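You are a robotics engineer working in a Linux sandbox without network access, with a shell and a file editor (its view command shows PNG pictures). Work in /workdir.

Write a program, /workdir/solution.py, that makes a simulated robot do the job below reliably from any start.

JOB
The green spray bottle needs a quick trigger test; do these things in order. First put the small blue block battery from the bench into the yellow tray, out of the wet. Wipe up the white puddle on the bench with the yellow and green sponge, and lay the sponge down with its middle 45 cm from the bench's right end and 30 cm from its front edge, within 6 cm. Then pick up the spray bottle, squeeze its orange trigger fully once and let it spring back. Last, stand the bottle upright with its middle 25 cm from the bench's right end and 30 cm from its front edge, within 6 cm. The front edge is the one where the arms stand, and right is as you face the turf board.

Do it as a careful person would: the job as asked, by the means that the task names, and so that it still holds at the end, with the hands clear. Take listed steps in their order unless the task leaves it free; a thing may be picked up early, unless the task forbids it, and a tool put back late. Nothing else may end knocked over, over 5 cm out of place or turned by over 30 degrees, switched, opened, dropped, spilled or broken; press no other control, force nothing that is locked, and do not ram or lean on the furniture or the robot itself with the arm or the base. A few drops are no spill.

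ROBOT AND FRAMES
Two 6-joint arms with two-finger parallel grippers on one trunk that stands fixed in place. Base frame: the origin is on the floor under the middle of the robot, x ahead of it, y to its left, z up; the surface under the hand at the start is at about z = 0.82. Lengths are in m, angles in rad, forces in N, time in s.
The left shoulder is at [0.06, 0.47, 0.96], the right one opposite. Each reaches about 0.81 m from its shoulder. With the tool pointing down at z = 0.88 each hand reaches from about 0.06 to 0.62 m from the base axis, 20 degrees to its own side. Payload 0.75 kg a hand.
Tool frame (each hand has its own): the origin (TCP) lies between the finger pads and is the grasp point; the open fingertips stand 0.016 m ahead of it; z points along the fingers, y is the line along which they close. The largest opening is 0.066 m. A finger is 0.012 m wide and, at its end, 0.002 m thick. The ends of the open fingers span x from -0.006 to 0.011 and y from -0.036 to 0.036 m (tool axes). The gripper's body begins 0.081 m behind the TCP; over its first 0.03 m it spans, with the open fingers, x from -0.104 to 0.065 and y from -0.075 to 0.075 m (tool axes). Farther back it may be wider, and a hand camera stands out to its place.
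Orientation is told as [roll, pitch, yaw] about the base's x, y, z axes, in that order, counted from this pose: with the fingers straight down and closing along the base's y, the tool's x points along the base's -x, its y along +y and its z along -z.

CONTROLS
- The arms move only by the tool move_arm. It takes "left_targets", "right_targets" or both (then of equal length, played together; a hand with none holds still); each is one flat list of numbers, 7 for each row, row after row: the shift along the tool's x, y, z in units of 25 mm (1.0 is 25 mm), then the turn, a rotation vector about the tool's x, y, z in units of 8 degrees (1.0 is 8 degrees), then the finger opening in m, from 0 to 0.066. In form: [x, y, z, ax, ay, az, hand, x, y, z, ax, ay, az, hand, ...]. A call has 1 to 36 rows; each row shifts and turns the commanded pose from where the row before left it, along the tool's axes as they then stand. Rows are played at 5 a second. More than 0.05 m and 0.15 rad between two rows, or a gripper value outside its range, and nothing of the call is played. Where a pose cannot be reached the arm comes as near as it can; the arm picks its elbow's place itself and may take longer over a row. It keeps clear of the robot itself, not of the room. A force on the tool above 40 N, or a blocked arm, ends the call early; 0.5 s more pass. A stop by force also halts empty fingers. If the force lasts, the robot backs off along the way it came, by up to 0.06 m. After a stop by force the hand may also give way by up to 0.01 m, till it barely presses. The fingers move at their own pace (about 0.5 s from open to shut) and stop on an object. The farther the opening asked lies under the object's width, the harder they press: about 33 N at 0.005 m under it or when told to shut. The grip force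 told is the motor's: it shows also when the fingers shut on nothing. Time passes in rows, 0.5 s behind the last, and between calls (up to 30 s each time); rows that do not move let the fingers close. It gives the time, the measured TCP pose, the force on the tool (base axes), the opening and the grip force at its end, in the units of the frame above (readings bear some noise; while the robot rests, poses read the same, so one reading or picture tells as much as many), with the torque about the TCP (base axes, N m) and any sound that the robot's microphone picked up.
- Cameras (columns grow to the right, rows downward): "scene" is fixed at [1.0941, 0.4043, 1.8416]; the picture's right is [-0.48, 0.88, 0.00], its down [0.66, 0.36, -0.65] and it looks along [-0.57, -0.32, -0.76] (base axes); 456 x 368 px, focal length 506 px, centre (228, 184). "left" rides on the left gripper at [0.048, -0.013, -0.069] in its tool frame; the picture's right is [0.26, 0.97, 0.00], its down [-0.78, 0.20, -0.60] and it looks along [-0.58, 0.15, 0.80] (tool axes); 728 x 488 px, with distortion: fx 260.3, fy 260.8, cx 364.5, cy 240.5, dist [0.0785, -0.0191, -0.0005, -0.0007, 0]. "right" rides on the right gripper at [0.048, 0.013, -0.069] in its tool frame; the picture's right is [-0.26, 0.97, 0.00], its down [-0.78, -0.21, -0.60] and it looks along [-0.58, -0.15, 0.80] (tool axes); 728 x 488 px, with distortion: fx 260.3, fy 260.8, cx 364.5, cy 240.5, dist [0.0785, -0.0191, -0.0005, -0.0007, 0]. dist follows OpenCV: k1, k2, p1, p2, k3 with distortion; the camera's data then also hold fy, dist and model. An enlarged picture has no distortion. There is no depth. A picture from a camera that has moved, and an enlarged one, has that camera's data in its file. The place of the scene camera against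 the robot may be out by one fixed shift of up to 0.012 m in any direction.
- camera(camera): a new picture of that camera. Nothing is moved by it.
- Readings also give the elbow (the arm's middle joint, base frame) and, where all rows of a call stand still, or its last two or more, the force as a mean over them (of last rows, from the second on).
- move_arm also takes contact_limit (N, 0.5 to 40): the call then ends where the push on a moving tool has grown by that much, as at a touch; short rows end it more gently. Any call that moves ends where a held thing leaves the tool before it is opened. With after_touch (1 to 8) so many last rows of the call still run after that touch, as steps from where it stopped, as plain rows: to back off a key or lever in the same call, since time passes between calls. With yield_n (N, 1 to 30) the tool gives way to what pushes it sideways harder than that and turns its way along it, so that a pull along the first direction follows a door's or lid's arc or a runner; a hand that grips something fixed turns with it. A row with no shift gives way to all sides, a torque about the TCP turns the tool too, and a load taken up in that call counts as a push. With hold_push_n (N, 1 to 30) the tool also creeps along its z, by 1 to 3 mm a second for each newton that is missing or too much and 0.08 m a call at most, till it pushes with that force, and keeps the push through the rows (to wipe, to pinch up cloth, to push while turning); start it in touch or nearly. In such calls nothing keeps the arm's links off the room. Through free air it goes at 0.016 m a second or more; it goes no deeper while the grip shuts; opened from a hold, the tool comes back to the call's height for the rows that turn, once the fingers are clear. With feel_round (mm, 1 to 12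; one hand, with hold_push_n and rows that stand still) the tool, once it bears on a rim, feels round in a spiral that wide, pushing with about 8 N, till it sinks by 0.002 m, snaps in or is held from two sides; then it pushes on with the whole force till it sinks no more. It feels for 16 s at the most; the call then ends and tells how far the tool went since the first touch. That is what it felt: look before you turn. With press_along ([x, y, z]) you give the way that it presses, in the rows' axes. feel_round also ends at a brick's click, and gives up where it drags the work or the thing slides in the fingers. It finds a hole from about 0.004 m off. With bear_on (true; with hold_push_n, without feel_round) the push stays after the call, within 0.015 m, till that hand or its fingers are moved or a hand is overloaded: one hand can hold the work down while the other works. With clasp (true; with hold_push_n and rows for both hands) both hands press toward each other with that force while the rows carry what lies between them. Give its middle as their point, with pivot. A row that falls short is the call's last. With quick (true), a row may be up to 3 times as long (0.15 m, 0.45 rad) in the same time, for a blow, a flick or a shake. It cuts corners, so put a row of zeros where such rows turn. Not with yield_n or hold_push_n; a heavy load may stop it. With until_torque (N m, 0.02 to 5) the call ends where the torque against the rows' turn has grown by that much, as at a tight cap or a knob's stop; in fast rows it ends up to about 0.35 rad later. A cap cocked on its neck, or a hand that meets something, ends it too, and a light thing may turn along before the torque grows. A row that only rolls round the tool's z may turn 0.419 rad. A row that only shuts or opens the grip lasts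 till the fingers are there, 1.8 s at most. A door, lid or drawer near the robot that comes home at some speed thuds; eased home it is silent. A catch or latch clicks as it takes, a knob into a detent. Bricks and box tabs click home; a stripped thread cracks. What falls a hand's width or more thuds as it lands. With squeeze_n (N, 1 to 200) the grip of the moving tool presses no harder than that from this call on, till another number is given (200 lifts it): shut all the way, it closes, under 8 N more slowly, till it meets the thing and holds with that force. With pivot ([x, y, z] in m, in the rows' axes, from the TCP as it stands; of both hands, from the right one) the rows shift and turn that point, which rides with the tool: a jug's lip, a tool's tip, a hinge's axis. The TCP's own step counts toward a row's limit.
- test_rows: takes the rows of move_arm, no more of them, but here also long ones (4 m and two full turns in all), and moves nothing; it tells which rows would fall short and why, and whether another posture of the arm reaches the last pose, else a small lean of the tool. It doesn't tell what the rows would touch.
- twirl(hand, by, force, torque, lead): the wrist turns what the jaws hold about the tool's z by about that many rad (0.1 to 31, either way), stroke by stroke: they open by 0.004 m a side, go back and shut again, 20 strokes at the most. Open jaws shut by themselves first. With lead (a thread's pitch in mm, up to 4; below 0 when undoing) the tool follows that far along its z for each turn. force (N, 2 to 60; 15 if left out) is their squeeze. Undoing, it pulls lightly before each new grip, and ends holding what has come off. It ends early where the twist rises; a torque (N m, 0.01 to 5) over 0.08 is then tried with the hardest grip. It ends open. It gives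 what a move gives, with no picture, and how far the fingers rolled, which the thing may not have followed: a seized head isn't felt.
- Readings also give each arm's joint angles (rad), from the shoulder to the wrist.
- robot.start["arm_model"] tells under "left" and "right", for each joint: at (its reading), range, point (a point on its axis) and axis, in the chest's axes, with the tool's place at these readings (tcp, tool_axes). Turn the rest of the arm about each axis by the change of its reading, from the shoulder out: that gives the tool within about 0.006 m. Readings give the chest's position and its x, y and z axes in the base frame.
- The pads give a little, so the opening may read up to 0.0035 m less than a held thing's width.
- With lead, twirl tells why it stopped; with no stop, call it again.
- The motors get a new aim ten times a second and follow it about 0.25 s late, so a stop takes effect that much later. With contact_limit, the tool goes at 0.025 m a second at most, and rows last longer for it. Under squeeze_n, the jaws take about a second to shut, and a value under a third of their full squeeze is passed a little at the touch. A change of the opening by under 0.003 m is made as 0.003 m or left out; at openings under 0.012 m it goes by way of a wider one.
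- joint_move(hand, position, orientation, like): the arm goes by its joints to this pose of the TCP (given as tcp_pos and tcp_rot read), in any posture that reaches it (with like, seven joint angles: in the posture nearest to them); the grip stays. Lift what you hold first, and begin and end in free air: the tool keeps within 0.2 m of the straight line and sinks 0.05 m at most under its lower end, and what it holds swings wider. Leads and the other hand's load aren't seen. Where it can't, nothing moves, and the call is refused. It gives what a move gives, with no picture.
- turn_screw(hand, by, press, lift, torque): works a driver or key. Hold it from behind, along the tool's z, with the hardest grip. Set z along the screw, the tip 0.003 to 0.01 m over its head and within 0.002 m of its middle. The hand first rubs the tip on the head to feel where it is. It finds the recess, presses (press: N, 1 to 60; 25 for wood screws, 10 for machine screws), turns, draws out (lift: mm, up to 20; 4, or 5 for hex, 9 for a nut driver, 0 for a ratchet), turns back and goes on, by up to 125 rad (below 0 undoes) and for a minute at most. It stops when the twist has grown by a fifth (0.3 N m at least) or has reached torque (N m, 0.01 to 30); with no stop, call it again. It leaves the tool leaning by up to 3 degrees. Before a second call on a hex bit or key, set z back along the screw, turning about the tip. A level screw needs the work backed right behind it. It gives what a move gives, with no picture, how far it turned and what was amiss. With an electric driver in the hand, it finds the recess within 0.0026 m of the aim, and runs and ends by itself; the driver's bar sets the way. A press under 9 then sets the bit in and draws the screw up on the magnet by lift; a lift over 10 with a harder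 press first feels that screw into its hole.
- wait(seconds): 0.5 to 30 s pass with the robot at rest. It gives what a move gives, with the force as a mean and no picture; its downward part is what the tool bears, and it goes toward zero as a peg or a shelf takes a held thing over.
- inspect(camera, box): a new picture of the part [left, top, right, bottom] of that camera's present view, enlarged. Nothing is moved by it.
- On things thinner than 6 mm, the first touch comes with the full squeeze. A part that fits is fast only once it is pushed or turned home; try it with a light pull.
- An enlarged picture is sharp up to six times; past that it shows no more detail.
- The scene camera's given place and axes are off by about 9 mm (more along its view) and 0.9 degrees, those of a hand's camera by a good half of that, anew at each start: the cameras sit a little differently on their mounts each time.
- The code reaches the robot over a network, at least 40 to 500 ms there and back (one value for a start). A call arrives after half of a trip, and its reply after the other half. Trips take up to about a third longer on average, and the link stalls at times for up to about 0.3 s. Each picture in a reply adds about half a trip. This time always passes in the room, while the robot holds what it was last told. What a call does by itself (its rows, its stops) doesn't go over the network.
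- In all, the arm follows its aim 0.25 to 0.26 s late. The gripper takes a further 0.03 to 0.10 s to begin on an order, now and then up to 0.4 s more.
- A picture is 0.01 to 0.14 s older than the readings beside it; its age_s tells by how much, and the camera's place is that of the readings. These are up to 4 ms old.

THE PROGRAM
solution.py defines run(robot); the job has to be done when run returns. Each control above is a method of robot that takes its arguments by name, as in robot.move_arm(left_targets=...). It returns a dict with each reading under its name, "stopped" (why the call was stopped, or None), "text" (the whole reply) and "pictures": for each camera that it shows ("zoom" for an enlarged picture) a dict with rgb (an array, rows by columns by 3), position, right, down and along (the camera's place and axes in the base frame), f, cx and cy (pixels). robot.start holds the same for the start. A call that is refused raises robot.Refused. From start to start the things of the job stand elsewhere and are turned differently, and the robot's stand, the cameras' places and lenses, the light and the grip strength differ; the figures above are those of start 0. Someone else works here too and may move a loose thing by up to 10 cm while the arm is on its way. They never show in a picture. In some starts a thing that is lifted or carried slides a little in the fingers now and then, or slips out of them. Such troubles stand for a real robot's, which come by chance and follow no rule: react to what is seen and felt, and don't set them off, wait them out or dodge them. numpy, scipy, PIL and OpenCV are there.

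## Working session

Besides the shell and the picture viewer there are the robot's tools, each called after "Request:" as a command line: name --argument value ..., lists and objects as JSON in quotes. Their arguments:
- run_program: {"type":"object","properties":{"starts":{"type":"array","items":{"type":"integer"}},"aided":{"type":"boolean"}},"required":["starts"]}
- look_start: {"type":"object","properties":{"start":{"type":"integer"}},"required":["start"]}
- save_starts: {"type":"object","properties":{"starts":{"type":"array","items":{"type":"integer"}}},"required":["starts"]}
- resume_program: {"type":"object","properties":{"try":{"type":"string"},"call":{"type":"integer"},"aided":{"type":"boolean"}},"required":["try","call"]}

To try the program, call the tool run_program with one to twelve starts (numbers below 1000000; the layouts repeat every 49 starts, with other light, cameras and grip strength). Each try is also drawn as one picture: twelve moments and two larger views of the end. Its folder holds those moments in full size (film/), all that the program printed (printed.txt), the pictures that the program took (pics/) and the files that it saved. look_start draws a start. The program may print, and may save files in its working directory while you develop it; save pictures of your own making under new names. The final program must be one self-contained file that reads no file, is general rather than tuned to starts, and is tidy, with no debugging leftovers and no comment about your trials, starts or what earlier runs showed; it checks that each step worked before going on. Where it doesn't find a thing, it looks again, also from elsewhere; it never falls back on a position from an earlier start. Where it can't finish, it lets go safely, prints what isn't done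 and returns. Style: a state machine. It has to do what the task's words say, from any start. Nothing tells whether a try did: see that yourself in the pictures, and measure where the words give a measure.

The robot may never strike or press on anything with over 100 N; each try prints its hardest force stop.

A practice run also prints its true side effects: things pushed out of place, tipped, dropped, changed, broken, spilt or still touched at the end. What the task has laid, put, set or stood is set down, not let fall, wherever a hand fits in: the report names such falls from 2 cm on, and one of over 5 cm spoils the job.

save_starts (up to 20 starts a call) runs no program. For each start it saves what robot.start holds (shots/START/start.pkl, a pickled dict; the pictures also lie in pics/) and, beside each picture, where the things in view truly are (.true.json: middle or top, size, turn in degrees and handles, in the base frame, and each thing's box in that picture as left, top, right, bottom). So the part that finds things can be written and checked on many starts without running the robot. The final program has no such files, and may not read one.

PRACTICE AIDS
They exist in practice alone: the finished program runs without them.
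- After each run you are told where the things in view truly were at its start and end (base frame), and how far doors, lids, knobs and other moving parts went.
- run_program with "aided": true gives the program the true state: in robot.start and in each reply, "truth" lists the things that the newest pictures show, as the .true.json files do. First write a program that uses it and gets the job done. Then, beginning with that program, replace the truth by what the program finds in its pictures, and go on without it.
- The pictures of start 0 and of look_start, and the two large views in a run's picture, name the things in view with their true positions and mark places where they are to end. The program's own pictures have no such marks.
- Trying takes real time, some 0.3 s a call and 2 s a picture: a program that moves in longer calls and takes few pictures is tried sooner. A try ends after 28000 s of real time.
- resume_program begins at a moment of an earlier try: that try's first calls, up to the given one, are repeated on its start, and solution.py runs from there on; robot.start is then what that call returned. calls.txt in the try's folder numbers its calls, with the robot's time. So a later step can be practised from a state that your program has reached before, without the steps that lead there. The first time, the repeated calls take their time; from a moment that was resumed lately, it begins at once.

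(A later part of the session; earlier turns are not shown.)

```bash
cd /workdir && ls && wc -l src/*.py && cat src/60_job.py
```

```text
body.py
body_bottle.py
body_far.py
body_sponge.py
body_x.py
build.sh
dev.py
e1.py
e2.py
e3.py
e4.py
ed.py
harness.py
lagdata.npy
lagseq.pkl
lib0.py
m2.py
mont.py
old
pics
pics.py
puddles.pkl
rec.py
replay.py
runs
shots
sm.sh
sol.py
solution.py
src
start0
t1.py
t10.py
t11.py
t12.py
t13.py
t14.py
t15.py
t16.py
t17.py
t18.py
t19.py
t2.py
t20.py
t21.py
t22.py
t23.py
t24.py
t25.py
t26.py
t27.py
t28.py
t29.py
t3.py
t30.py
t31.py
t32.py
t33.py
t4.py
t5.py
t6.py
t7.py
t8.py
t9.py
tab.py
v
  145 src/10_geometry.py
   50 src/20_shapes.py
  388 src/30_vision.py
  243 src/40_arm.py
  125 src/50_plan.py
   91 src/55_bench.py
  220 src/57_grasps.py
  476 src/60_job.py
 1738 total


# ---------------------------------------------------------------- the job

STEPS = ('put the battery into the tray', 'wipe up the puddle', 'lay the sponge in its place',
         'squeeze the trigger', 'stand the bottle in its place')
STOW, WIPE, LAY, SQUEEZE, STAND = STEPS
MIDDLES = {'battery': (0.0, 0.0, 0.008), 'sponge': (0.0, 0.0, 0.016), 'bottle': (0.0, 0.0, 0.2)}
# Points on the bench at which the hands look first, and those at which they look when something is missing.
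LOOKOUTS = ((0.27, -0.3), (0.52, -0.14), (0.36, -0.04), (0.27, 0.16), (0.53, 0.22))
MORE_LOOKOUTS = ((0.48, -0.35), (0.3, -0.18), (0.6, 0.0), (0.45, 0.08), (0.4, 0.36))
GOAL_LIMIT = 0.047
SPONGE_GRIP = 0.044
WIPE_PRESS = 0.005
RELAY_COST = 100
MOST_VISITS = 10

Held = namedtuple('Held', 'hand name grip')


def chosen(choice, what):
    if choice is None:
        raise Setback(f'no way was found to {what}')
    return choice.result


class Job:
    """A state machine: each state is a method that does one step, checks it and returns the next state."""

    def __init__(self, robot):
        self.robot, self.bench = robot, Bench()
        self.left, self.right = Hand(robot, 'left'), Hand(robot, 'right')
        self.left.twin, self.right.twin = self.right, self.left
        self.done = set()
        self.held = None

    def run(self):
        visits, state = Counter(), self.rise
        while state:
            visits[state] += 1
            if state != self.choose and visits[state] > MOST_VISITS:
                state = self.finish
            try:
                state = state()
            except (Setback, self.robot.Refused) as setback:
                print(f'{state.__name__}: {setback}')
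                note('SETBACK', state.__name__, setback)
                state = None if state == self.finish else self.recover
        for step in STEPS:
            if step not in self.done:
                print('not done:', step)

    # ------------------------------------------------------------ moving and looking

    def holds(self, hand):
        return self.held is not None and self.held.hand is hand

    def go(self, hand, pose, pace=0.03):
        """Takes a hand, with what it holds, round the obstacles to a pose."""
        load, without = (), []
        if self.holds(hand):
            load, without, pace = load_of(self.held.name, self.held.grip), [self.held.name], min(pace, 0.018)
        Planner(hand, self.bench.blocks(without) + hand.twin.blocks(), hand.width, load).go(pose, pace)

    def park(self, hand):
        """Takes an empty hand to its own side, high above the bench."""
        shoulder = hand.linkage.shoulder
        pose = Pose([0.27, 0.85 * shoulder[1], 1.12], tool_axes(-0.7 * shoulder[1], 0.2))
        bent_up = hand.linkage.solve(hand.read)[3] < 0
        if not bent_up and np.linalg.norm(hand.pose.p - pose.p) > 0.05:
            self.go(hand, pose)
        if bent_up or not hand.aim_known:
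            hand.swing(pose)

    def withdraw(self, hand):
        """Opens a hand, draws it back from whatever it is at, and parks it."""
        if hand.opening < OPEN:
            hand.grip(OPEN)
        if 'sponge' in self.bench.things and np.linalg.norm(hand.pose.p - self.bench.things['sponge'].p) < 0.055:
            self.leave_sponge(hand)
        pose = hand.pose
        if abs(pose.R[2, 2]) < 0.35:
            hand.creep(pose.backed(0.05), 0.01)
            hand.move(pose.backed(0.14))
        elif pose.p[2] < 1.06:
            ways = (pose.above(0.05), pose.raised(0.05), pose.backed(0.05))
            hand.creep(max(ways, key=lambda way: min(0.0, hand.linkage.slack(way))), 0.01)
        self.park(hand)

    def view(self, hand):
        """A hand's view without what it holds."""
        view = hand.look()
        if self.holds(hand):
            view.hide(KINDS[self.held.name].shape, (self.held.grip * hand.mount).inverse(), 8)
        return view

    def look_at(self, hand, point, distance):
        self.go(hand, chosen(plan_lookout(self.bench, hand, point, distance), 'look at the bench there'))
        return self.view(hand)

    def locate(self, hand, name, view=None):
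        """Measures a thing and the hand's error anew; tells whether the thing is about where it was taken to be."""
        view, known, period = view or self.view(hand), self.bench.things[name], KINDS[name].period
        found = [sight(view, name, known.p, 0.03, known.yaw + np.radians([-12, 0, 12]), 0.03)]
        found = list(filter(None, found + sightings(view, name, 0.03)))
        if not found:
            raise Setback(f'the {name} is not in sight')
        best = max(found, key=lambda sighting: sighting.score)
        hand.error += best.correction
        view.tool = nudged(view.tool, best.correction)
        turned = wrap(best.pose.yaw - known.yaw, period)
        self.bench.things[name] = Pose(best.pose.p, turn_z(known.yaw + turned))
        note('locate', name, best.pose.p[:2], 'moved', 1000*(best.pose.p - known.p)[:2], np.degrees(turned), 'score', best.score, 'err', 1000*hand.error[:3], np.degrees(hand.error[3:]))
        return np.linalg.norm(best.pose.p - known.p) < 0.025 and abs(turned) < 0.25

    def approach(self, hand, name, stations):
        """Goes through poses given in a thing's frame and looks from each; tells whether the thing stayed put."""
        self.park(hand.twin)
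        self.go(hand, self.bench.things[name] * stations[0])
        for station in stations[1:]:
            if not self.locate(hand, name):
                break
            hand.creep(self.bench.things[name] * station, 0.01)
        else:
            if self.locate(hand, name):
                return True
        hand.move(hand.pose.above(0.05), pace=0.015)
        return False

    def take(self, hand, name, opening, width):
        """Shuts the jaws on a thing and lifts it a little."""
        hand.grip(opening)
        if not hand.holding or abs(hand.width - width) > 0.009:
            raise Setback(f'the jaws missed the {name}')
        grip = self.bench.things[name].inverse() * hand.pose
        self.held = Held(hand, name, grip if name == 'battery' else squared(grip))
        hand.creep(hand.pose.raised(0.025), 0.008)
        del self.bench.things[name]
        self.check_grip()

    def check_grip(self):
        """Sees how the thing now sits in the fingers; the sponge, squashed out of shape, is only felt."""
        hand, name, grip = self.held
        if not hand.holding:
            raise Setback(f'the {name} has left the fingers')
        if name == 'sponge':
            return
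        view, fits = hand.look(), []
        for guess in [grip] if grip.angle_to(squared(grip)) < 0.1 else [grip, squared(grip)]:
            pose, share = fit_free(view, KINDS[name].shape, hand.pose * guess.inverse(), MIDDLES[name], 0.015)
            fits.append((share, pose.inverse() * hand.pose))
        share, seen = max(fits, key=lambda fit: fit[0])
        shift = np.linalg.norm(seen.inverse()(MIDDLES[name]) - grip.inverse()(MIDDLES[name]))
        note('in hand', name, share, 1000*(seen.inverse()(MIDDLES[name]) - grip.inverse()(MIDDLES[name])), np.degrees(turn_vector(grip.R.T @ seen.R)))
        if share > (0.5 if shift > 0.007 or seen.angle_to(grip) > 0.15 else 0.7):
            self.held = Held(hand, name, seen)

    def set_down(self, place):
        """Carries what is held to a place on the bench, sets it down there, lets go and sees where it is."""
        hand, name, _ = self.held
        self.go(hand, (place * self.held.grip).raised(0.025))
        self.check_grip()
        hand.touch_down(place * self.held.grip)
        self.bench.things[name] = place
        self.let_go(OPEN)
        self.locate(hand, name)

    def let_go(self, opening):
        """Opens the jaws and draws the hand off the thing, so that the camera sees it."""
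        hand, name, _ = self.held
        hand.grip(opening)
        self.held = None
        if name == 'sponge':
            self.leave_sponge(hand)
        elif name == 'battery':
            hand.creep(hand.pose.raised(0.045), 0.012)
        hand.creep(hand.pose.backed(0.065), 0.012)

    def leave_sponge(self, hand):
        """Lifts the open jaws off the sponge. If they are askew it sticks: they shut over it to feel for that."""
        pose = start = hand.pose
        for roll in np.radians([4, -4, 8, -8, 0]):
            hand.creep(pose.raised(0.034))
            hand.grip(SPONGE_GRIP)
            stuck = hand.holding
            note('leave sponge', stuck, hand.width)
            if stuck:
                pose = Pose(start.p, turn(roll * heading(start.azimuth)) @ start.R)
                hand.creep(pose, floor=np.inf)
            hand.grip(OPEN)
            if not stuck:
                return
        raise Setback('the sponge sticks between the fingers')

    # ------------------------------------------------------------ states

    def rise(self):
        """Takes both hands straight up, over everything that stands on the bench."""
        for hand in (self.left, self.right):
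            hand.creep(hand.pose.raised(max(0.0, 1.11 - hand.pose.p[2])), 0.012)
        return self.survey

    def survey(self):
        """Looks the bench over with both hands, and again from elsewhere for what has not been found."""
        bench = self.bench
        found = {name: [] for name in KINDS if name != 'battery' or STOW not in self.done}
        views = {self.right: [], self.left: []}
        for points in (lambda: LOOKOUTS, lambda: self.hints(set(found) - set(bench.things)), lambda: MORE_LOOKOUTS):
            for point in sorted(points(), key=lambda point: point[1]):
                hand = self.left if point[1] > 0.03 else self.right
                self.park(hand.twin)
                lookout = plan_lookout(bench, hand, point, 0.36)
                if lookout:
                    self.go(hand, lookout.result)
                    views[hand].append(hand.look())
                    for name in found:
                        found[name] += sightings(views[hand][-1], name, 0.06)
            groups = {name: agreeing(found[name], KINDS[name].period) for name in found}
            errors, things = adjust(views, {name: group for name, group in groups.items() if group}, 0.06)
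            for hand, error in errors.items():
                hand.error += error
            bench.update(things, views[self.right] + views[self.left])
            note('survey', {k: np.round([*p.p[:2], np.degrees(p.yaw)], 3).tolist() for k, p in things.items()}, [len(g) for k, g in groups.items()], bench.front, bench.right, bench.wet is not None and (len(bench.wet), bench.wet.mean(0)[:2].round(3).tolist()), [h.error[2:3].round(4).tolist() + np.degrees(h.error[3:]).round(1).tolist() + [h.mount_found] for h in views])
            if 'battery' in found and 'tray' in things and bench.battery_in_tray(views[self.right] + views[self.left]):
                self.done.add(STOW)
                del found['battery']
                things.pop('battery', None)
            if len(things) == len(found) and bench.wet is not None:
                return self.review
        raise Setback('not everything has been found')

    def hints(self, names):
        """Where the scene camera sees the things that the hands have not found."""
        view = View(self.robot.camera(camera='scene')['pictures']['scene'])
        return [sighting.pose.p for name in names for sighting in sightings(view, name, 0.01)[:1]]

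    def review(self):
        """Goes by the survey as to what lies in its place; with nothing left to do, the job is at its end."""
        for before, step, name in ((WIPE, LAY, 'sponge'), (SQUEEZE, STAND, 'bottle')):
            self.done.discard(step)
            if before in self.done and self.bench.off_goal(name) < GOAL_LIMIT:
                self.done.add(step)
        return self.finish if self.done == set(STEPS) else self.choose

    def choose(self):
        """Picks the next step from what is done and what is in hand."""
        name = self.held and self.held.name
        if name == 'battery':
            return self.stow_battery if self.holds(self.left) else self.hand_on
        if name == 'sponge':
            return self.lay_sponge if WIPE in self.done else self.wipe
        if name == 'bottle':
            if LAY not in self.done:
                return self.put_bottle_aside
            return self.stand_bottle if SQUEEZE in self.done else self.squeeze_trigger
        for step, state in ((STOW, self.pick_battery), (LAY, self.pick_sponge), (STAND, self.pick_bottle)):
            if step not in self.done:
                return state
        return self.survey

    def pick_battery(self):
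        bench, left, right = self.bench, self.left, self.right
        if bench.tray_room is None:
            self.park(right)
            view = self.look_at(left, bench.things['tray'].p, 0.22)
            self.locate(left, 'tray', view)
            bench.map_tray([view])
        hand, choice = left, plan_battery(bench, left, lambda grip: plan_tray(bench, left, grip))
        if choice is None or choice.cost > RELAY_COST:
            relay = plan_battery(bench, right, lambda grip: plan_relay(bench, right, left, 'battery', grip))
            if relay and (choice is None or relay.cost + RELAY_COST < choice.cost):
                hand, choice = right, relay
        if choice is None:
            return self.pick_bottle
        grip, width = choice.result, battery_width(choice.result)
        note('battery plan', hand.side, choice.cost, azl(grip))
        hand.opening = min(OPEN, width + 0.024)
        if not self.approach(hand, 'battery', battery_stations(grip)):
            return self.pick_battery
        hand.settle(bench.things['battery'] * grip, 0.002)
        self.take(hand, 'battery', 0.0, width)
        return self.choose

    def hand_on(self):
        """Lays what is held where the left hand can reach it well."""
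        hand, name, grip = self.held
        self.set_down(chosen(plan_relay(self.bench, hand, self.left, name, grip), f'hand the {name} on'))
        return self.choose

    def stow_battery(self):
        bench, hand = self.bench, self.left
        choice = plan_tray(bench, hand, self.held.grip)
        if choice is None:
            return self.hand_on
        note('tray plan', choice.cost, choice.result.p, azl(choice.result))
        battery = choice.result * self.held.grip.inverse()
        far, near, over = tray_stations(choice.result)
        if not self.approach(hand, 'tray', [far]):
            return self.stow_battery
        hand.creep(bench.things['tray'] * near, 0.01)
        with suppress(Setback):
            if not self.locate(hand, 'tray'):
                return self.stow_battery
        hand.creep(bench.things['tray'] * over, 0.01)
        self.check_grip()
        hand.touch_down(bench.things['tray'] * battery * self.held.grip)
        self.let_go(hand.width + 0.01)
        hand.opening = OPEN
        view = self.look_at(hand, bench.things['tray'].p, 0.22)
        self.locate(hand, 'tray', view)
        if not bench.battery_in_tray([view]):
            raise Setback('the battery is not in the tray')
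        self.done.add(STOW)
        return self.choose

    def pick_sponge(self):
        bench, hand = self.bench, self.left

        def later(grip):
            lay = plan_goal(bench, hand, 'sponge', grip)
            return lay if WIPE in self.done else lay and both(lay, plan_strokes(bench, hand, grip))

        choice = plan_sponge(bench, hand, later)
        if choice is None:
            return self.pick_bottle
        entry = choice.result
        note('sponge plan', choice.cost, azl(entry[-1]))
        hand.opening = OPEN
        if not self.approach(hand, 'sponge', entry[:3]):
            return self.pick_sponge
        sponge = bench.things['sponge']
        hand.settle(sponge * entry[3])
        hand.settle(sponge * entry[4], 0.002)
        hand.creep(sponge * entry[5])
        pushed = sponge.shifted(sponge.R[:, 1] * entry[6].p[1])
        seen, share = fit_free(hand.look(), SPONGE, pushed, MIDDLES['sponge'], 0.01)
        note('sponge entry', share, 1000*pushed.inverse()(seen.p), np.degrees(turn_vector(pushed.R.T @ seen.R)))
        if share < 0.45 or abs(seen.R[2, 1]) > np.radians(3.5):
            raise Setback('a finger has come down on the sponge')
        hand.settle(sponge * entry[6], 0.003)
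        bench.things['sponge'] = pushed
        self.take(hand, 'sponge', SPONGE_GRIP, SPONGE_GRIP + 0.002)
        return self.choose

    def wipe(self):
        bench, hand = self.bench, self.held.hand
        choice = plan_strokes(bench, hand, self.held.grip)
        strokes = chosen(choice, 'wipe the puddle')
        note('wipe plan', choice.cost, np.degrees(strokes[0].yaw), [p.p[:2].round(3).tolist() for p in strokes])
        self.go(hand, (strokes[0] * self.held.grip).raised(0.025))
        self.check_grip()
        grip = self.held.grip
        hand.touch_down(strokes[0] * grip)
        level = min(0.003, hand.pose.p[2] - (strokes[0] * grip).p[2])
        note('pressed', hand.pose.p[2] - (strokes[0] * grip).p[2])
        poses = [(stroke * grip).raised(level) for stroke in strokes]
        for start, end in zip(poses, poses[1:]):
            hand.rub(start, end, WIPE_PRESS)
        hand.creep(hand.pose.raised(0.025), 0.008)
        self.check_grip()
        self.go(hand, (chosen(plan_goal(bench, hand, 'sponge', grip), 'lay the sponge down') * grip).raised(0.025))
        bench.things['sponge'] = hand.pose * grip.inverse()
        wet, shown = bench.still_wet([self.look_at(hand.twin, bench.wet.mean(axis=0), 0.36)])
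        del bench.things['sponge']
        self.park(hand.twin)
        note('still wet', len(wet), shown)
        if not len(wet):
            bench.dry = True
            self.done.add(WIPE)
            return self.choose
        before, bench.wet = bench.wet, wet
        if len(wet) > 0.8 * len(before):
            raise Setback('the sponge does not take the puddle up')
        return self.choose

    def lay_sponge(self):
        hand, name, grip = self.held
        self.set_down(chosen(plan_goal(self.bench, hand, name, grip), 'lay the sponge down'))
        if self.bench.off_goal(name) < GOAL_LIMIT:
            self.done.add(LAY)
        return self.choose

    def pick_bottle(self):
        """Takes the bottle by its head: for the test, to stand it, or to put it aside."""
        bench, hand = self.bench, self.right

        def later(grip):
            stand = plan_goal(bench, hand, 'bottle', grip)
            return stand if SQUEEZE in self.done else stand and both(stand, plan_squeeze(bench, hand, self.left, grip))

        choice = (LAY in self.done and plan_bottle(bench, hand, later)
                  or plan_bottle(bench, hand, lambda grip: plan_aside(bench, hand, grip), range(-24, 25, 8)))
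        grip = chosen(choice, 'take the bottle')
        note('bottle plan', choice.cost, azl(grip))
        hand.opening = OPEN
        if not self.approach(hand, 'bottle', [grip.backed(0.07), grip.backed(0.04)]):
            return self.pick_bottle
        hand.settle(bench.things['bottle'] * grip, 0.002)
        self.take(hand, 'bottle', 0.0, 0.027)
        return self.choose

    def put_bottle_aside(self):
        hand, _, grip = self.held
        self.set_down(chosen(plan_aside(self.bench, hand, grip), 'put the bottle aside'))
        return self.choose

    def squeeze_trigger(self):
        """The right hand holds the bottle up, and the left pinches its trigger against its neck."""
        holder, pincher = self.right, self.left
        choice = plan_squeeze(self.bench, holder, pincher, self.held.grip)
        if choice is None:
            return self.put_bottle_aside
        self.park(pincher)
        self.go(holder, choice.result.raised(0.025 - SQUEEZE_LIFT) * self.held.grip)
        self.check_grip()
        holder.creep(choice.result * self.held.grip, 0.01)
        bottle = holder.pose * self.held.grip.inverse()
        pincher.opening = OPEN
        pincher.swing((bottle * PINCH).backed(0.14))
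        for back, radius in ((0.14, 0.05), (0.08, 0.015), (0.048, 0.01), (0.028, 0.01)):
            pincher.creep((bottle * PINCH).backed(back), 0.01)
            seen, share = fit_free(pincher.look(), BOTTLE, bottle, (0.0, 0.0, 0.17), radius)
            note('pinch look', share, 1000*(seen([0, 0, .17]) - bottle([0, 0, .17])), np.degrees(turn_vector(seen.R @ bottle.R.T)))
            if share < 0.5 or pincher.linkage.slack(seen * PINCH) < -0.005:
                raise Setback('the bottle is not seen where it is held')
            bottle = seen
        pincher.settle((bottle * PINCH).backed(0.028))
        pincher.creep(bottle * PINCH, 0.006)
        clicks = pincher.clicks
        with suppress(Setback):
            pincher.grip(0.0)
        if pincher.clicks == clicks and not 0.04 < pincher.width < 0.0475:
            raise Setback('the trigger has not gone home')
        self.done.add(SQUEEZE)
        self.withdraw(pincher)
        return self.choose

    def stand_bottle(self):
        hand, name, grip = self.held
        hand.creep(hand.pose.raised(BENCH_Z + 0.025 - (hand.pose * grip.inverse()).p[2]), 0.01)
        choice = plan_goal(self.bench, hand, name, grip)
        if choice is None:
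            return self.put_bottle_aside
        self.set_down(choice.result)
        if self.bench.off_goal(name) < GOAL_LIMIT:
            self.done.add(STAND)
        return self.choose

    def recover(self):
        """Frees the hands after a setback, so that the bench can be looked over anew."""
        if self.held and not self.held.hand.holding:
            self.held = None
        for hand in (self.left, self.right):
            hand.mishaps.append(hand.pose)
            if not self.holds(hand):
                self.withdraw(hand)
        return self.put_by if self.held else self.survey

    def put_by(self):
        hand, name, grip = self.held
        spots = spots_near((hand.pose * grip.inverse()).p, 0.15, 0.03)
        self.set_down(chosen(plan_placing(self.bench, hand, name, grip, spots), f'put the {name} by'))
        return self.survey

    def finish(self):
        """Sets down whatever is still held and takes both hands clear."""
        if self.held and self.held.hand.holding:
            hand, name, grip = self.held
            hand.touch_down(resting(name, hand.pose * grip.inverse(), BENCH_Z) * grip)
        self.held = None
        for hand in (self.left, self.right):
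            self.withdraw(hand)


def run(robot):
    Job(robot).run()
```

```bash
cd /workdir && cat src/10_geometry.py src/20_shapes.py src/40_arm.py
```

```text
from collections import Counter, namedtuple
from contextlib import suppress
from itertools import product

import cv2
import numpy as np
from scipy.spatial.transform import Rotation

BENCH_Z = 0.82
UP = np.array([0.0, 0.0, 1.0])
TOOL_DOWN = np.diag([-1.0, 1.0, -1.0])
OPEN = 0.066


class Setback(Exception):
    """A step did not go as planned."""


# ---------------------------------------------------------------- geometry

def turn(vector):
    """Rotation matrix of a rotation vector."""
    return cv2.Rodrigues(np.asarray(vector, float).reshape(3, 1))[0]


def turn_z(angle):
    return turn([0.0, 0.0, angle])


def turn_vector(matrix):
    return Rotation.from_matrix(matrix).as_rotvec()


def wrap(angle, period=2 * np.pi):
    return (angle + period / 2) % period - period / 2


def cross(a, b):
    return np.array([a[1] * b[2] - a[2] * b[1], a[2] * b[0] - a[0] * b[2], a[0] * b[1] - a[1] * b[0]])


def heading(angle):
    return np.array([np.cos(angle), np.sin(angle), 0.0])


def tool_axes(azimuth, lean):
    """Fingers down, their tips swung out toward azimuth by lean; the jaws close across."""
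    return turn_z(azimuth) @ turn([0.0, -lean, 0.0]) @ TOOL_DOWN


class Pose:
    """A place p and axes R."""

    def __init__(self, p, R):
        self.p, self.R = np.array(p, float), np.array(R, float)

    @staticmethod
    def on_bench(x, y, yaw):
        return Pose([x, y, BENCH_Z], turn_z(yaw))

    def __mul__(self, other):
        return Pose(self.p + self.R @ other.p, self.R @ other.R)

    def __call__(self, points):
        return np.asarray(points) @ self.R.T + self.p

    def inverse(self):
        return Pose(-self.R.T @ self.p, self.R.T)

    def shifted(self, shift):
        return Pose(self.p + shift, self.R)

    def backed(self, distance):
        """This pose drawn back along its own z."""
        return self.shifted(-distance * self.R[:, 2])

    def raised(self, height):
        return self.shifted(height * UP)

    def above(self, distance):
        """This pose drawn back halfway between its own z and the vertical."""
        way = UP - self.R[:, 2]
        return self.shifted(distance * way / np.linalg.norm(way))

    def moved(self, values):
        """This pose shifted along the bench and turned about the vertical."""
        return Pose(self.p + [values[0], values[1], 0.0], turn_z(values[2]) @ self.R)

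    def toward(self, other, share):
        return Pose(self.p + share * (other.p - self.p),
                    self.R @ turn(share * turn_vector(self.R.T @ other.R)))

    def angle_to(self, other):
        return float(np.linalg.norm(turn_vector(self.R.T @ other.R)))

    @property
    def yaw(self):
        return float(np.arctan2(self.R[1, 0], self.R[0, 0]))

    @property
    def azimuth(self):
        """The turn about the vertical, told from where the y axis points."""
        return float(np.arctan2(-self.R[0, 1], self.R[1, 1]))


WORLD = Pose(np.zeros(3), np.eye(3))


def nudged(pose, values):
    """A pose shifted by the first three values and turned about its place by the last three."""
    return Pose(pose.p + values[:3], turn(values[3:6]) @ pose.R)


def gap(to, start):
    """The six values by which one pose has to be nudged to reach another."""
    return np.concatenate([to.p - start.p, turn_vector(to.R @ start.R.T)])


def box(x, y, z):
    return np.array([[a, b, c] for a in x for b in y for c in z], float)


def lattice(x, y, z, step=0.02):
    """Points that fill a box."""
    return box(*(np.linspace(low, high, int(np.ceil((high - low) / step)) + 1) for low, high in (x, y, z)))


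def rounded(length, width, radius, heights, steps=5):
    """Corners of a rectangle with round corners at each of the heights."""
    angles = np.linspace(0, np.pi / 2, steps)
    quarter = [(length / 2 - radius * (1 - np.cos(a)), width / 2 - radius * (1 - np.sin(a))) for a in angles]
    return np.array([[sx * x, sy * y, z] for x, y in quarter for sx in (1, -1) for sy in (1, -1) for z in heights])


def oval(length, width, heights, power=2.0, steps=20):
    angles = np.linspace(0, 2 * np.pi, steps, endpoint=False)
    c, s = np.cos(angles), np.sin(angles)
    x = length / 2 * np.sign(c) * np.abs(c) ** (2 / power)
    y = width / 2 * np.sign(s) * np.abs(s) ** (2 / power)
    return np.array([[a, b, z] for a, b in zip(x, y) for z in heights])


def slab(profile, width):
    """An (x, z) outline drawn out along y."""
    return np.array([[x, y, z] for x, z in profile for y in (-width / 2, width / 2)])


# ---------------------------------------------------------------- shapes
# A shape is a list of convex parts (colour, corners). Its origin is on the bench under its middle.

BATTERY = [('print', box((-0.0223, 0.0223), (-0.013, 0.013), (0.0, 0.017)))]
TRAY = [('yellow', box((-0.075, 0.075), (-0.06, 0.06), (0.0, 0.04)))]
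SPONGE = [('yellow', rounded(0.0945, 0.064, 0.0085, (0.002, 0.025))),
          ('green', rounded(0.0945, 0.064, 0.0085, (0.026, 0.0315)))]
# The bottle's x runs from its neck toward the nozzle.
BOTTLE = [('green', np.vstack([oval(0.0816, 0.051, (0.003, 0.079), 2.6), oval(0.072, 0.0475, (0.091,), 2.4),
                               oval(0.0256, 0.0256, (0.138,))])),
          ('green', oval(0.027, 0.027, (0.135, 0.162))),
          ('orange', oval(0.033, 0.033, (0.162, 0.181))),
          ('orange', oval(0.0217, 0.0217, (0.181, 0.1945))),
          ('orange', slab([(0.0395, 0.202), (0.0317, 0.200), (0.0424, 0.1735), (0.0472, 0.1735)], 0.0128)),
          ('orange', slab([(0.0472, 0.1735), (0.0424, 0.1735), (0.0396, 0.1555), (0.0438, 0.1555)], 0.0128)),
          ('white', slab([(0.044, 0.225), (-0.0233, 0.2215), (-0.030, 0.217), (-0.035, 0.205), (-0.018, 0.192),
                          (0.012, 0.1945), (0.044, 0.204)], 0.023)),
          ('white', slab([(-0.035, 0.205), (-0.040, 0.186), (-0.034, 0.1805), (-0.018, 0.192)], 0.023)),
          ('orange', box((0.045, 0.058), (-0.0075, 0.0075), (0.207, 0.222)))]

# The colour to look for, the height and the size of that colour's patch, and the turn after which it looks the same.
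Kind = namedtuple('Kind', 'shape colour height size period')
KINDS = {'battery': Kind(BATTERY, 'blue', 0.012, 0.03, np.pi), 'tray': Kind(TRAY, 'yellow', 0.02, 0.125, np.pi),
         'sponge': Kind(SPONGE, 'green', 0.03, 0.072, np.pi), 'bottle': Kind(BOTTLE, 'green', 0.07, 0.08, 2 * np.pi)}

# A finger, in the tool's frame, with its pad at y = 0.
BLADE = np.vstack([box((-0.0025, 0.0074), (0.0001, 0.0019), (0.0176,)), box((-0.0211, 0.0217), (0.0052,), (-0.035,)),
                   box((-0.02, 0.0181), (0.0249,), (-0.035,))])
FINGER_ROOT = np.vstack([BLADE[4:], box((-0.028, 0.028), (0.006, 0.027), (-0.046, -0.058)),
                         box((-0.02, 0.02), (0.008, 0.027), (-0.078,))])


def fingers(opening, parts=(BLADE, FINGER_ROOT)):
    """The two fingers as a shape in the tool's frame."""
    return [('dark', (part + [0, opening / 2, 0]) * [1, side, 1]) for side in (1, -1) for part in parts]


FINGERTIP = np.array([0.0074, 0.0, 0.0176])
GRIPPER_BODY = np.vstack([lattice((-0.033, 0.033), (-0.075, 0.075), (-0.1, -0.078), 0.023),
                          lattice((-0.11, -0.05), (-0.025, 0.025), (-0.14, -0.085), 0.028),
                          lattice((0.045, 0.068), (-0.03, 0.03), (-0.095, -0.068), 0.028)])


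def finger_points(opening):
    """Points along the edges of both fingers."""
    blade = [BLADE[tip] + share * (BLADE[root] - BLADE[tip])
             for tip, root in ((0, 4), (2, 5), (1, 6), (3, 7)) for share in (0.0, 0.25, 0.5, 0.75)]
    return np.vstack([corners for _, corners in fingers(opening, (np.array(blade), FINGER_ROOT))])


# ---------------------------------------------------------------- arms

class Linkage:
    """The reach of one arm: where its elbow and wrist lie for a pose of the tool."""

    def __init__(self, model, chest):
        points = chest(model['point'])
        self.shoulder = points[1]
        self.upper = np.linalg.norm(points[3] - points[1])
        self.fore = np.linalg.norm(points[5] - points[3])
        self.hand = np.linalg.norm(chest(model['tcp']) - points[5])
        self.range = np.array(model['range'])
        self.joints = list(zip(points, np.array(model['axis']) @ chest.R.T, model['at']))

    def jacobian(self, angles, point):
        """How a point of the tool shifts and turns with each of the six joints that move."""
        frame, columns = WORLD, []
        for (pivot, axis, zero), angle in zip(self.joints, angles):
            pivot, axis = frame(pivot), frame.R @ axis
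            columns.append(np.concatenate([cross(axis, point - pivot), axis]))
            rotation = turn(axis * (angle - zero))
            frame = Pose(pivot - rotation @ pivot, rotation) * frame
        return np.delete(columns, 2, axis=0).T

    def bearing(self, point):
        return float(np.arctan2(point[1] - self.shoulder[1], point[0] - self.shoulder[0]))

    def stretch(self, pose):
        """How straight the arm is, from 0 to 1."""
        return float(np.linalg.norm(pose.backed(self.hand).p - self.shoulder) / (self.upper + self.fore))

    def solve(self, pose):
        """Elbow, wrist, and the wrist's twist, bend and roll."""
        y, z = pose.R[:, 1], pose.R[:, 2]
        wrist = pose.p - self.hand * z
        span = wrist - self.shoulder
        length = np.linalg.norm(span)
        out = heading(self.bearing(wrist))
        cosine = (self.upper ** 2 + length ** 2 - self.fore ** 2) / (2 * self.upper * length)
        rise = np.arctan2(span[2], span @ out) + np.arccos(np.clip(cosine, -1, 1))
        elbow = self.shoulder + self.upper * (np.cos(rise) * out + np.sin(rise) * UP)
        forearm = (wrist - elbow) / np.linalg.norm(wrist - elbow)
        side = np.array([-out[1], out[0], 0.0])
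        below = cross(side, forearm)
        sign = 1.0 if z @ below >= 0 else -1.0
        bend = sign * np.arccos(np.clip(z @ forearm, -1, 1))
        twist = np.arctan2(sign * (z @ side), sign * (z @ below))
        hinge = np.cos(twist) * side - np.sin(twist) * below
        roll = np.arctan2(cross(hinge, y) @ z, hinge @ y)
        return elbow, wrist, twist, bend, roll

    def slack(self, pose):
        """How far the pose lies within reach, roughly in metres; below zero it is out of reach."""
        _, wrist, _, bend, roll = self.solve(pose)
        return min((0.965 - self.stretch(pose)) * (self.upper + self.fore),
                   np.linalg.norm((wrist - self.shoulder)[:2]) - 0.12,
                   0.2 * (self.range[5, 1] - 0.04 - bend), 0.2 * (abs(bend) - 0.2),
                   0.2 * (self.range[6, 1] - 0.06 - abs(roll)))

    def between(self, start, end):
        """The way from one pose to another as a function of 0..1; the wrist turns the way its range allows."""
        swing = wrap(end.azimuth - start.azimuth)
        rolled = self.solve(end)[4] - self.solve(start)[4]
        if abs(rolled + swing - wrap(self.bearing(end.p) - self.bearing(start.p))) > np.pi:
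            swing -= np.sign(swing) * 2 * np.pi
        rest = turn_vector((turn_z(swing) @ start.R).T @ end.R)
        angle = abs(swing) + np.linalg.norm(rest)
        return (lambda share: Pose(start.p + share * (end.p - start.p),
                                   turn_z(share * swing) @ start.R @ turn(share * rest))), angle


class Hand:
    """One hand: what it was told, what it reads, and by how much it truly lies off its readings."""

    def __init__(self, robot, side):
        self.robot, self.side, self.twin = robot, side, None
        chest = Pose(robot.start['chest position'], np.array(robot.start['chest axes']).T)
        self.linkage = Linkage(robot.start['arm_model'][side], chest)
        self.reply = robot.start
        self.aim = self.read
        self.opening = OPEN
        view = View(robot.start['pictures'][side])
        self.mount, self.mount_found, self.wood = self.read.inverse() * view.camera, False, view.wood
        self.error = np.zeros(6)
        self.aim_known = True
        self.mishaps = []
        self.clicks = 0
        # By how much each joint's aim has to lead it against friction, going down and going up in angle.
        self.lead = np.array([[-0.0025, -0.018, -0.011, -0.004, -0.006, -0.003],
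                              [0.003, 0.015, 0.004, 0.003, 0.002, 0.003]])

    @property
    def read(self):
        rot = Rotation.from_euler('xyz', self.reply[self.side + '_tcp_rot']).as_matrix()
        return Pose(self.reply[self.side + '_tcp_pos'], rot @ TOOL_DOWN)

    @property
    def width(self):
        return float(self.reply[self.side + '_grip_width'])

    @property
    def holding(self):
        return self.width > 0.01 and self.reply[self.side + '_gripper_force'] > 1.5

    @property
    def pose(self):
        """The best guess at the tool's true pose."""
        return nudged(self.read, self.error)

    def as_read(self, pose):
        return nudged(pose, -self.error)

    def blocks(self):
        """This gripper and its forearm as obstacles for the other arm."""
        elbow, wrist = self.linkage.solve(self.read)[:2]
        return [block(self.pose, (-0.1, -0.075, -self.linkage.hand), (0.065, 0.075, -0.075))] + [
            block(WORLD, point - 0.04, point + 0.04) for point in np.linspace(wrist, elbow, 4)]

    def play(self, aims):
        """Plays one row for each aim, and goes on after a stop that was a false alarm."""
        alarms = 0
        while aims:
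            batch, rows = aims[:36], []
            for last, aim in zip([self.aim] + batch, batch):
                step = last.inverse() * aim
                rows += [*(step.p / 0.025), *(turn_vector(step.R) / np.radians(8)), self.opening]
            reply = self.robot.move_arm(**{self.side + '_targets': [float(x) for x in rows]})
            stopped, played = self._arrived(reply, batch[-1]), len(batch)
            if stopped:
                alarms += 1
                if alarms > 8 or not self._false_alarm(stopped):
                    raise Setback(f'the {self.side} arm {stopped}')
                nearest = np.argmin([np.linalg.norm(aim.p - self.aim.p) for aim in batch])
                played = min(nearest + 2, len(batch))
            aims = (self.steps(self.aim, aims[played - 1], 0.02) if stopped else []) + aims[played:]

    def _arrived(self, reply, aim):
        """Takes over a reply; gives why the arm was stopped, if it was."""
        self.reply = self.twin.reply = reply
        self.aim = aim
        self.clicks += 'heard: click' in reply['text']
        for hand in (self, self.twin):
            if reply['stopped'] or f'{hand.side} hand out of reach' in reply['text']:
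                hand.aim, hand.aim_known = hand.read, False
        return reply['stopped']

    def _false_alarm(self, stopped):
        """Near its full stretch the arm's own friction reads as a large force, and foam may seem to slip."""
        return self.holding if 'left the tool' in stopped else 'force' in stopped and self.linkage.stretch(self.read) > 0.935

    def steps(self, start, end, pace):
        way, angle = self.linkage.between(start, end)
        count = max(1, int(np.ceil(max(np.linalg.norm(end.p - start.p) / pace, angle / min(0.13, 8 * pace)))))
        return [way((k + 1) / count) for k in range(count)]

    def move(self, *poses, pace=0.03):
        """Goes through the poses; pace is the length of a row."""
        aims = [self.aim]
        for pose in poses:
            aims += self.steps(aims[-1], self.as_read(pose), pace)
        self.play(aims[1:])

    def swing(self, pose):
        """Goes to a pose by the joints, which lets the wrist pass through its straight position."""
        wanted = self.as_read(pose)
        like = list(self.reply[self.side + '_joint angles'][:4]) + list(self.linkage.solve(wanted)[2:])
        reply = self.robot.joint_move(
            hand=self.side, position=wanted.p.tolist(), like=[float(angle) for angle in like],
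            orientation=Rotation.from_matrix(wanted.R @ TOOL_DOWN).as_euler('xyz').tolist())
        self.aim_known = True
        if self._arrived(reply, wanted):
            raise Setback(f"the {self.side} arm {reply['stopped']}")

    def creep(self, pose, pace=0.005, floor=-np.inf):
        """Goes a short way exactly, each joint aiming ahead by its friction; above the floor that is learnt anew."""
        wanted, read = self.as_read(pose), self.read
        jacobian = self.linkage.jacobian(self.reply[self.side + '_joint angles'], read.p)
        inverse = np.linalg.pinv(jacobian, 0.004)
        travel, lag = inverse @ gap(wanted, read), inverse @ gap(self.aim, read)
        way = (travel > 0).astype(int)
        lead = self.lead.copy()
        lead[:, 1] -= 0.15 * max(0.0, np.linalg.norm((read.p - self.linkage.shoulder)[:2]) - 0.3) ** 2
        ahead = jacobian @ np.where(np.abs(travel) > 0.001, lead[way, range(6)], np.clip(lag, *lead))
        aims = [read] + self.steps(read, wanted, pace)
        aims.insert(-1, aims[-2].toward(aims[-1], 0.7))
        aims = [nudged(aim, ahead) for aim in aims]
        self.play(self.steps(self.aim, aims[0], 0.04) + aims[1:])
        if self.pose.p[2] > floor:
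            moved, lag = inverse @ gap(self.read, read), inverse @ gap(self.aim, self.read)
            for k in np.flatnonzero(np.abs(travel) > 0.002):
                stuck = moved[k] / travel[k] < 0.3
                miss = np.clip(lag[k] + stuck * 0.004 * np.sign(travel[k]) - lead[way[k], k], -0.016, 0.016)
                self.lead[:, k] += miss * np.where(np.arange(2) == way[k], 0.55, 0.0 if stuck else 0.25)

    def settle(self, pose, tolerance=0.0013, pace=0.005, floor=-np.inf):
        for _ in range(3):
            self.creep(pose, pace, floor)
            if np.abs(self.pose.p - pose.p).max() < tolerance:
                break

    def touch_down(self, pose):
        """Lowers what is held onto what lies under it, expected at pose, till the hand no longer follows its aim."""
        self.settle(pose.raised(0.015), 0.003, 0.008, pose.p[2] + 0.009)
        self.creep(pose.raised(0.006), 0.004, np.inf)
        for height in np.arange(-0.001, -0.035, -0.007):
            before = self.pose.p[2]
            self.creep(pose.raised(height), 0.004, np.inf)
            if before - self.pose.p[2] < 0.004 and self.pose.p[2] - pose.p[2] - height > 0.004:
                self.play([self.aim.raised(0.005)])
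                return
        raise Setback('nothing was felt under the hand')

    def rub(self, start, end, press):
        """Slides what is held along the bench, with the aim so far under it that the arm presses lightly."""
        count = int(np.linalg.norm(end.p - start.p) / 0.035) + 1
        for share in np.arange(1, count + 1) / count:
            self.creep(start.toward(end, share).raised(-press), 0.008, end.p[2] + 0.005)
            note('stroke', 1000*(self.pose.p - start.toward(end, share).p))

    def grip(self, opening):
        self.opening = float(np.clip(opening, 0.0, OPEN))
        self.play([self.aim] * 3)

    def look(self):
        """A new view from this hand's camera, with the fingers masked out."""
        view = View(self.robot.camera(camera=self.side)['pictures'][self.side], self.wood)
        if not self.mount_found:
            self._find_mount(view)
        view.tool, view.mount = self.pose, self.mount
        view.hide(fingers(self.width), self.mount.inverse(), 3)
        return view

    def _find_mount(self, view):
        """Sees from the fingers' outlines where the camera truly sits on the hand."""
        given, seen = self.mount, view.seen
        view.hide(fingers(self.width, [FINGER_ROOT]), given.inverse(), 30)
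        fit = fit_edges(view, fingers(self.width, [BLADE]), lambda values: nudged(given, values).inverse(),
                        [0.005] * 6, (35, 25, 16, 10, 6, 4, 4))
        view.seen = seen
        if fit.share > 0.7 and len(fit.edges[0]) > 100:
            self.mount, self.mount_found = nudged(given, fit.values), True
```

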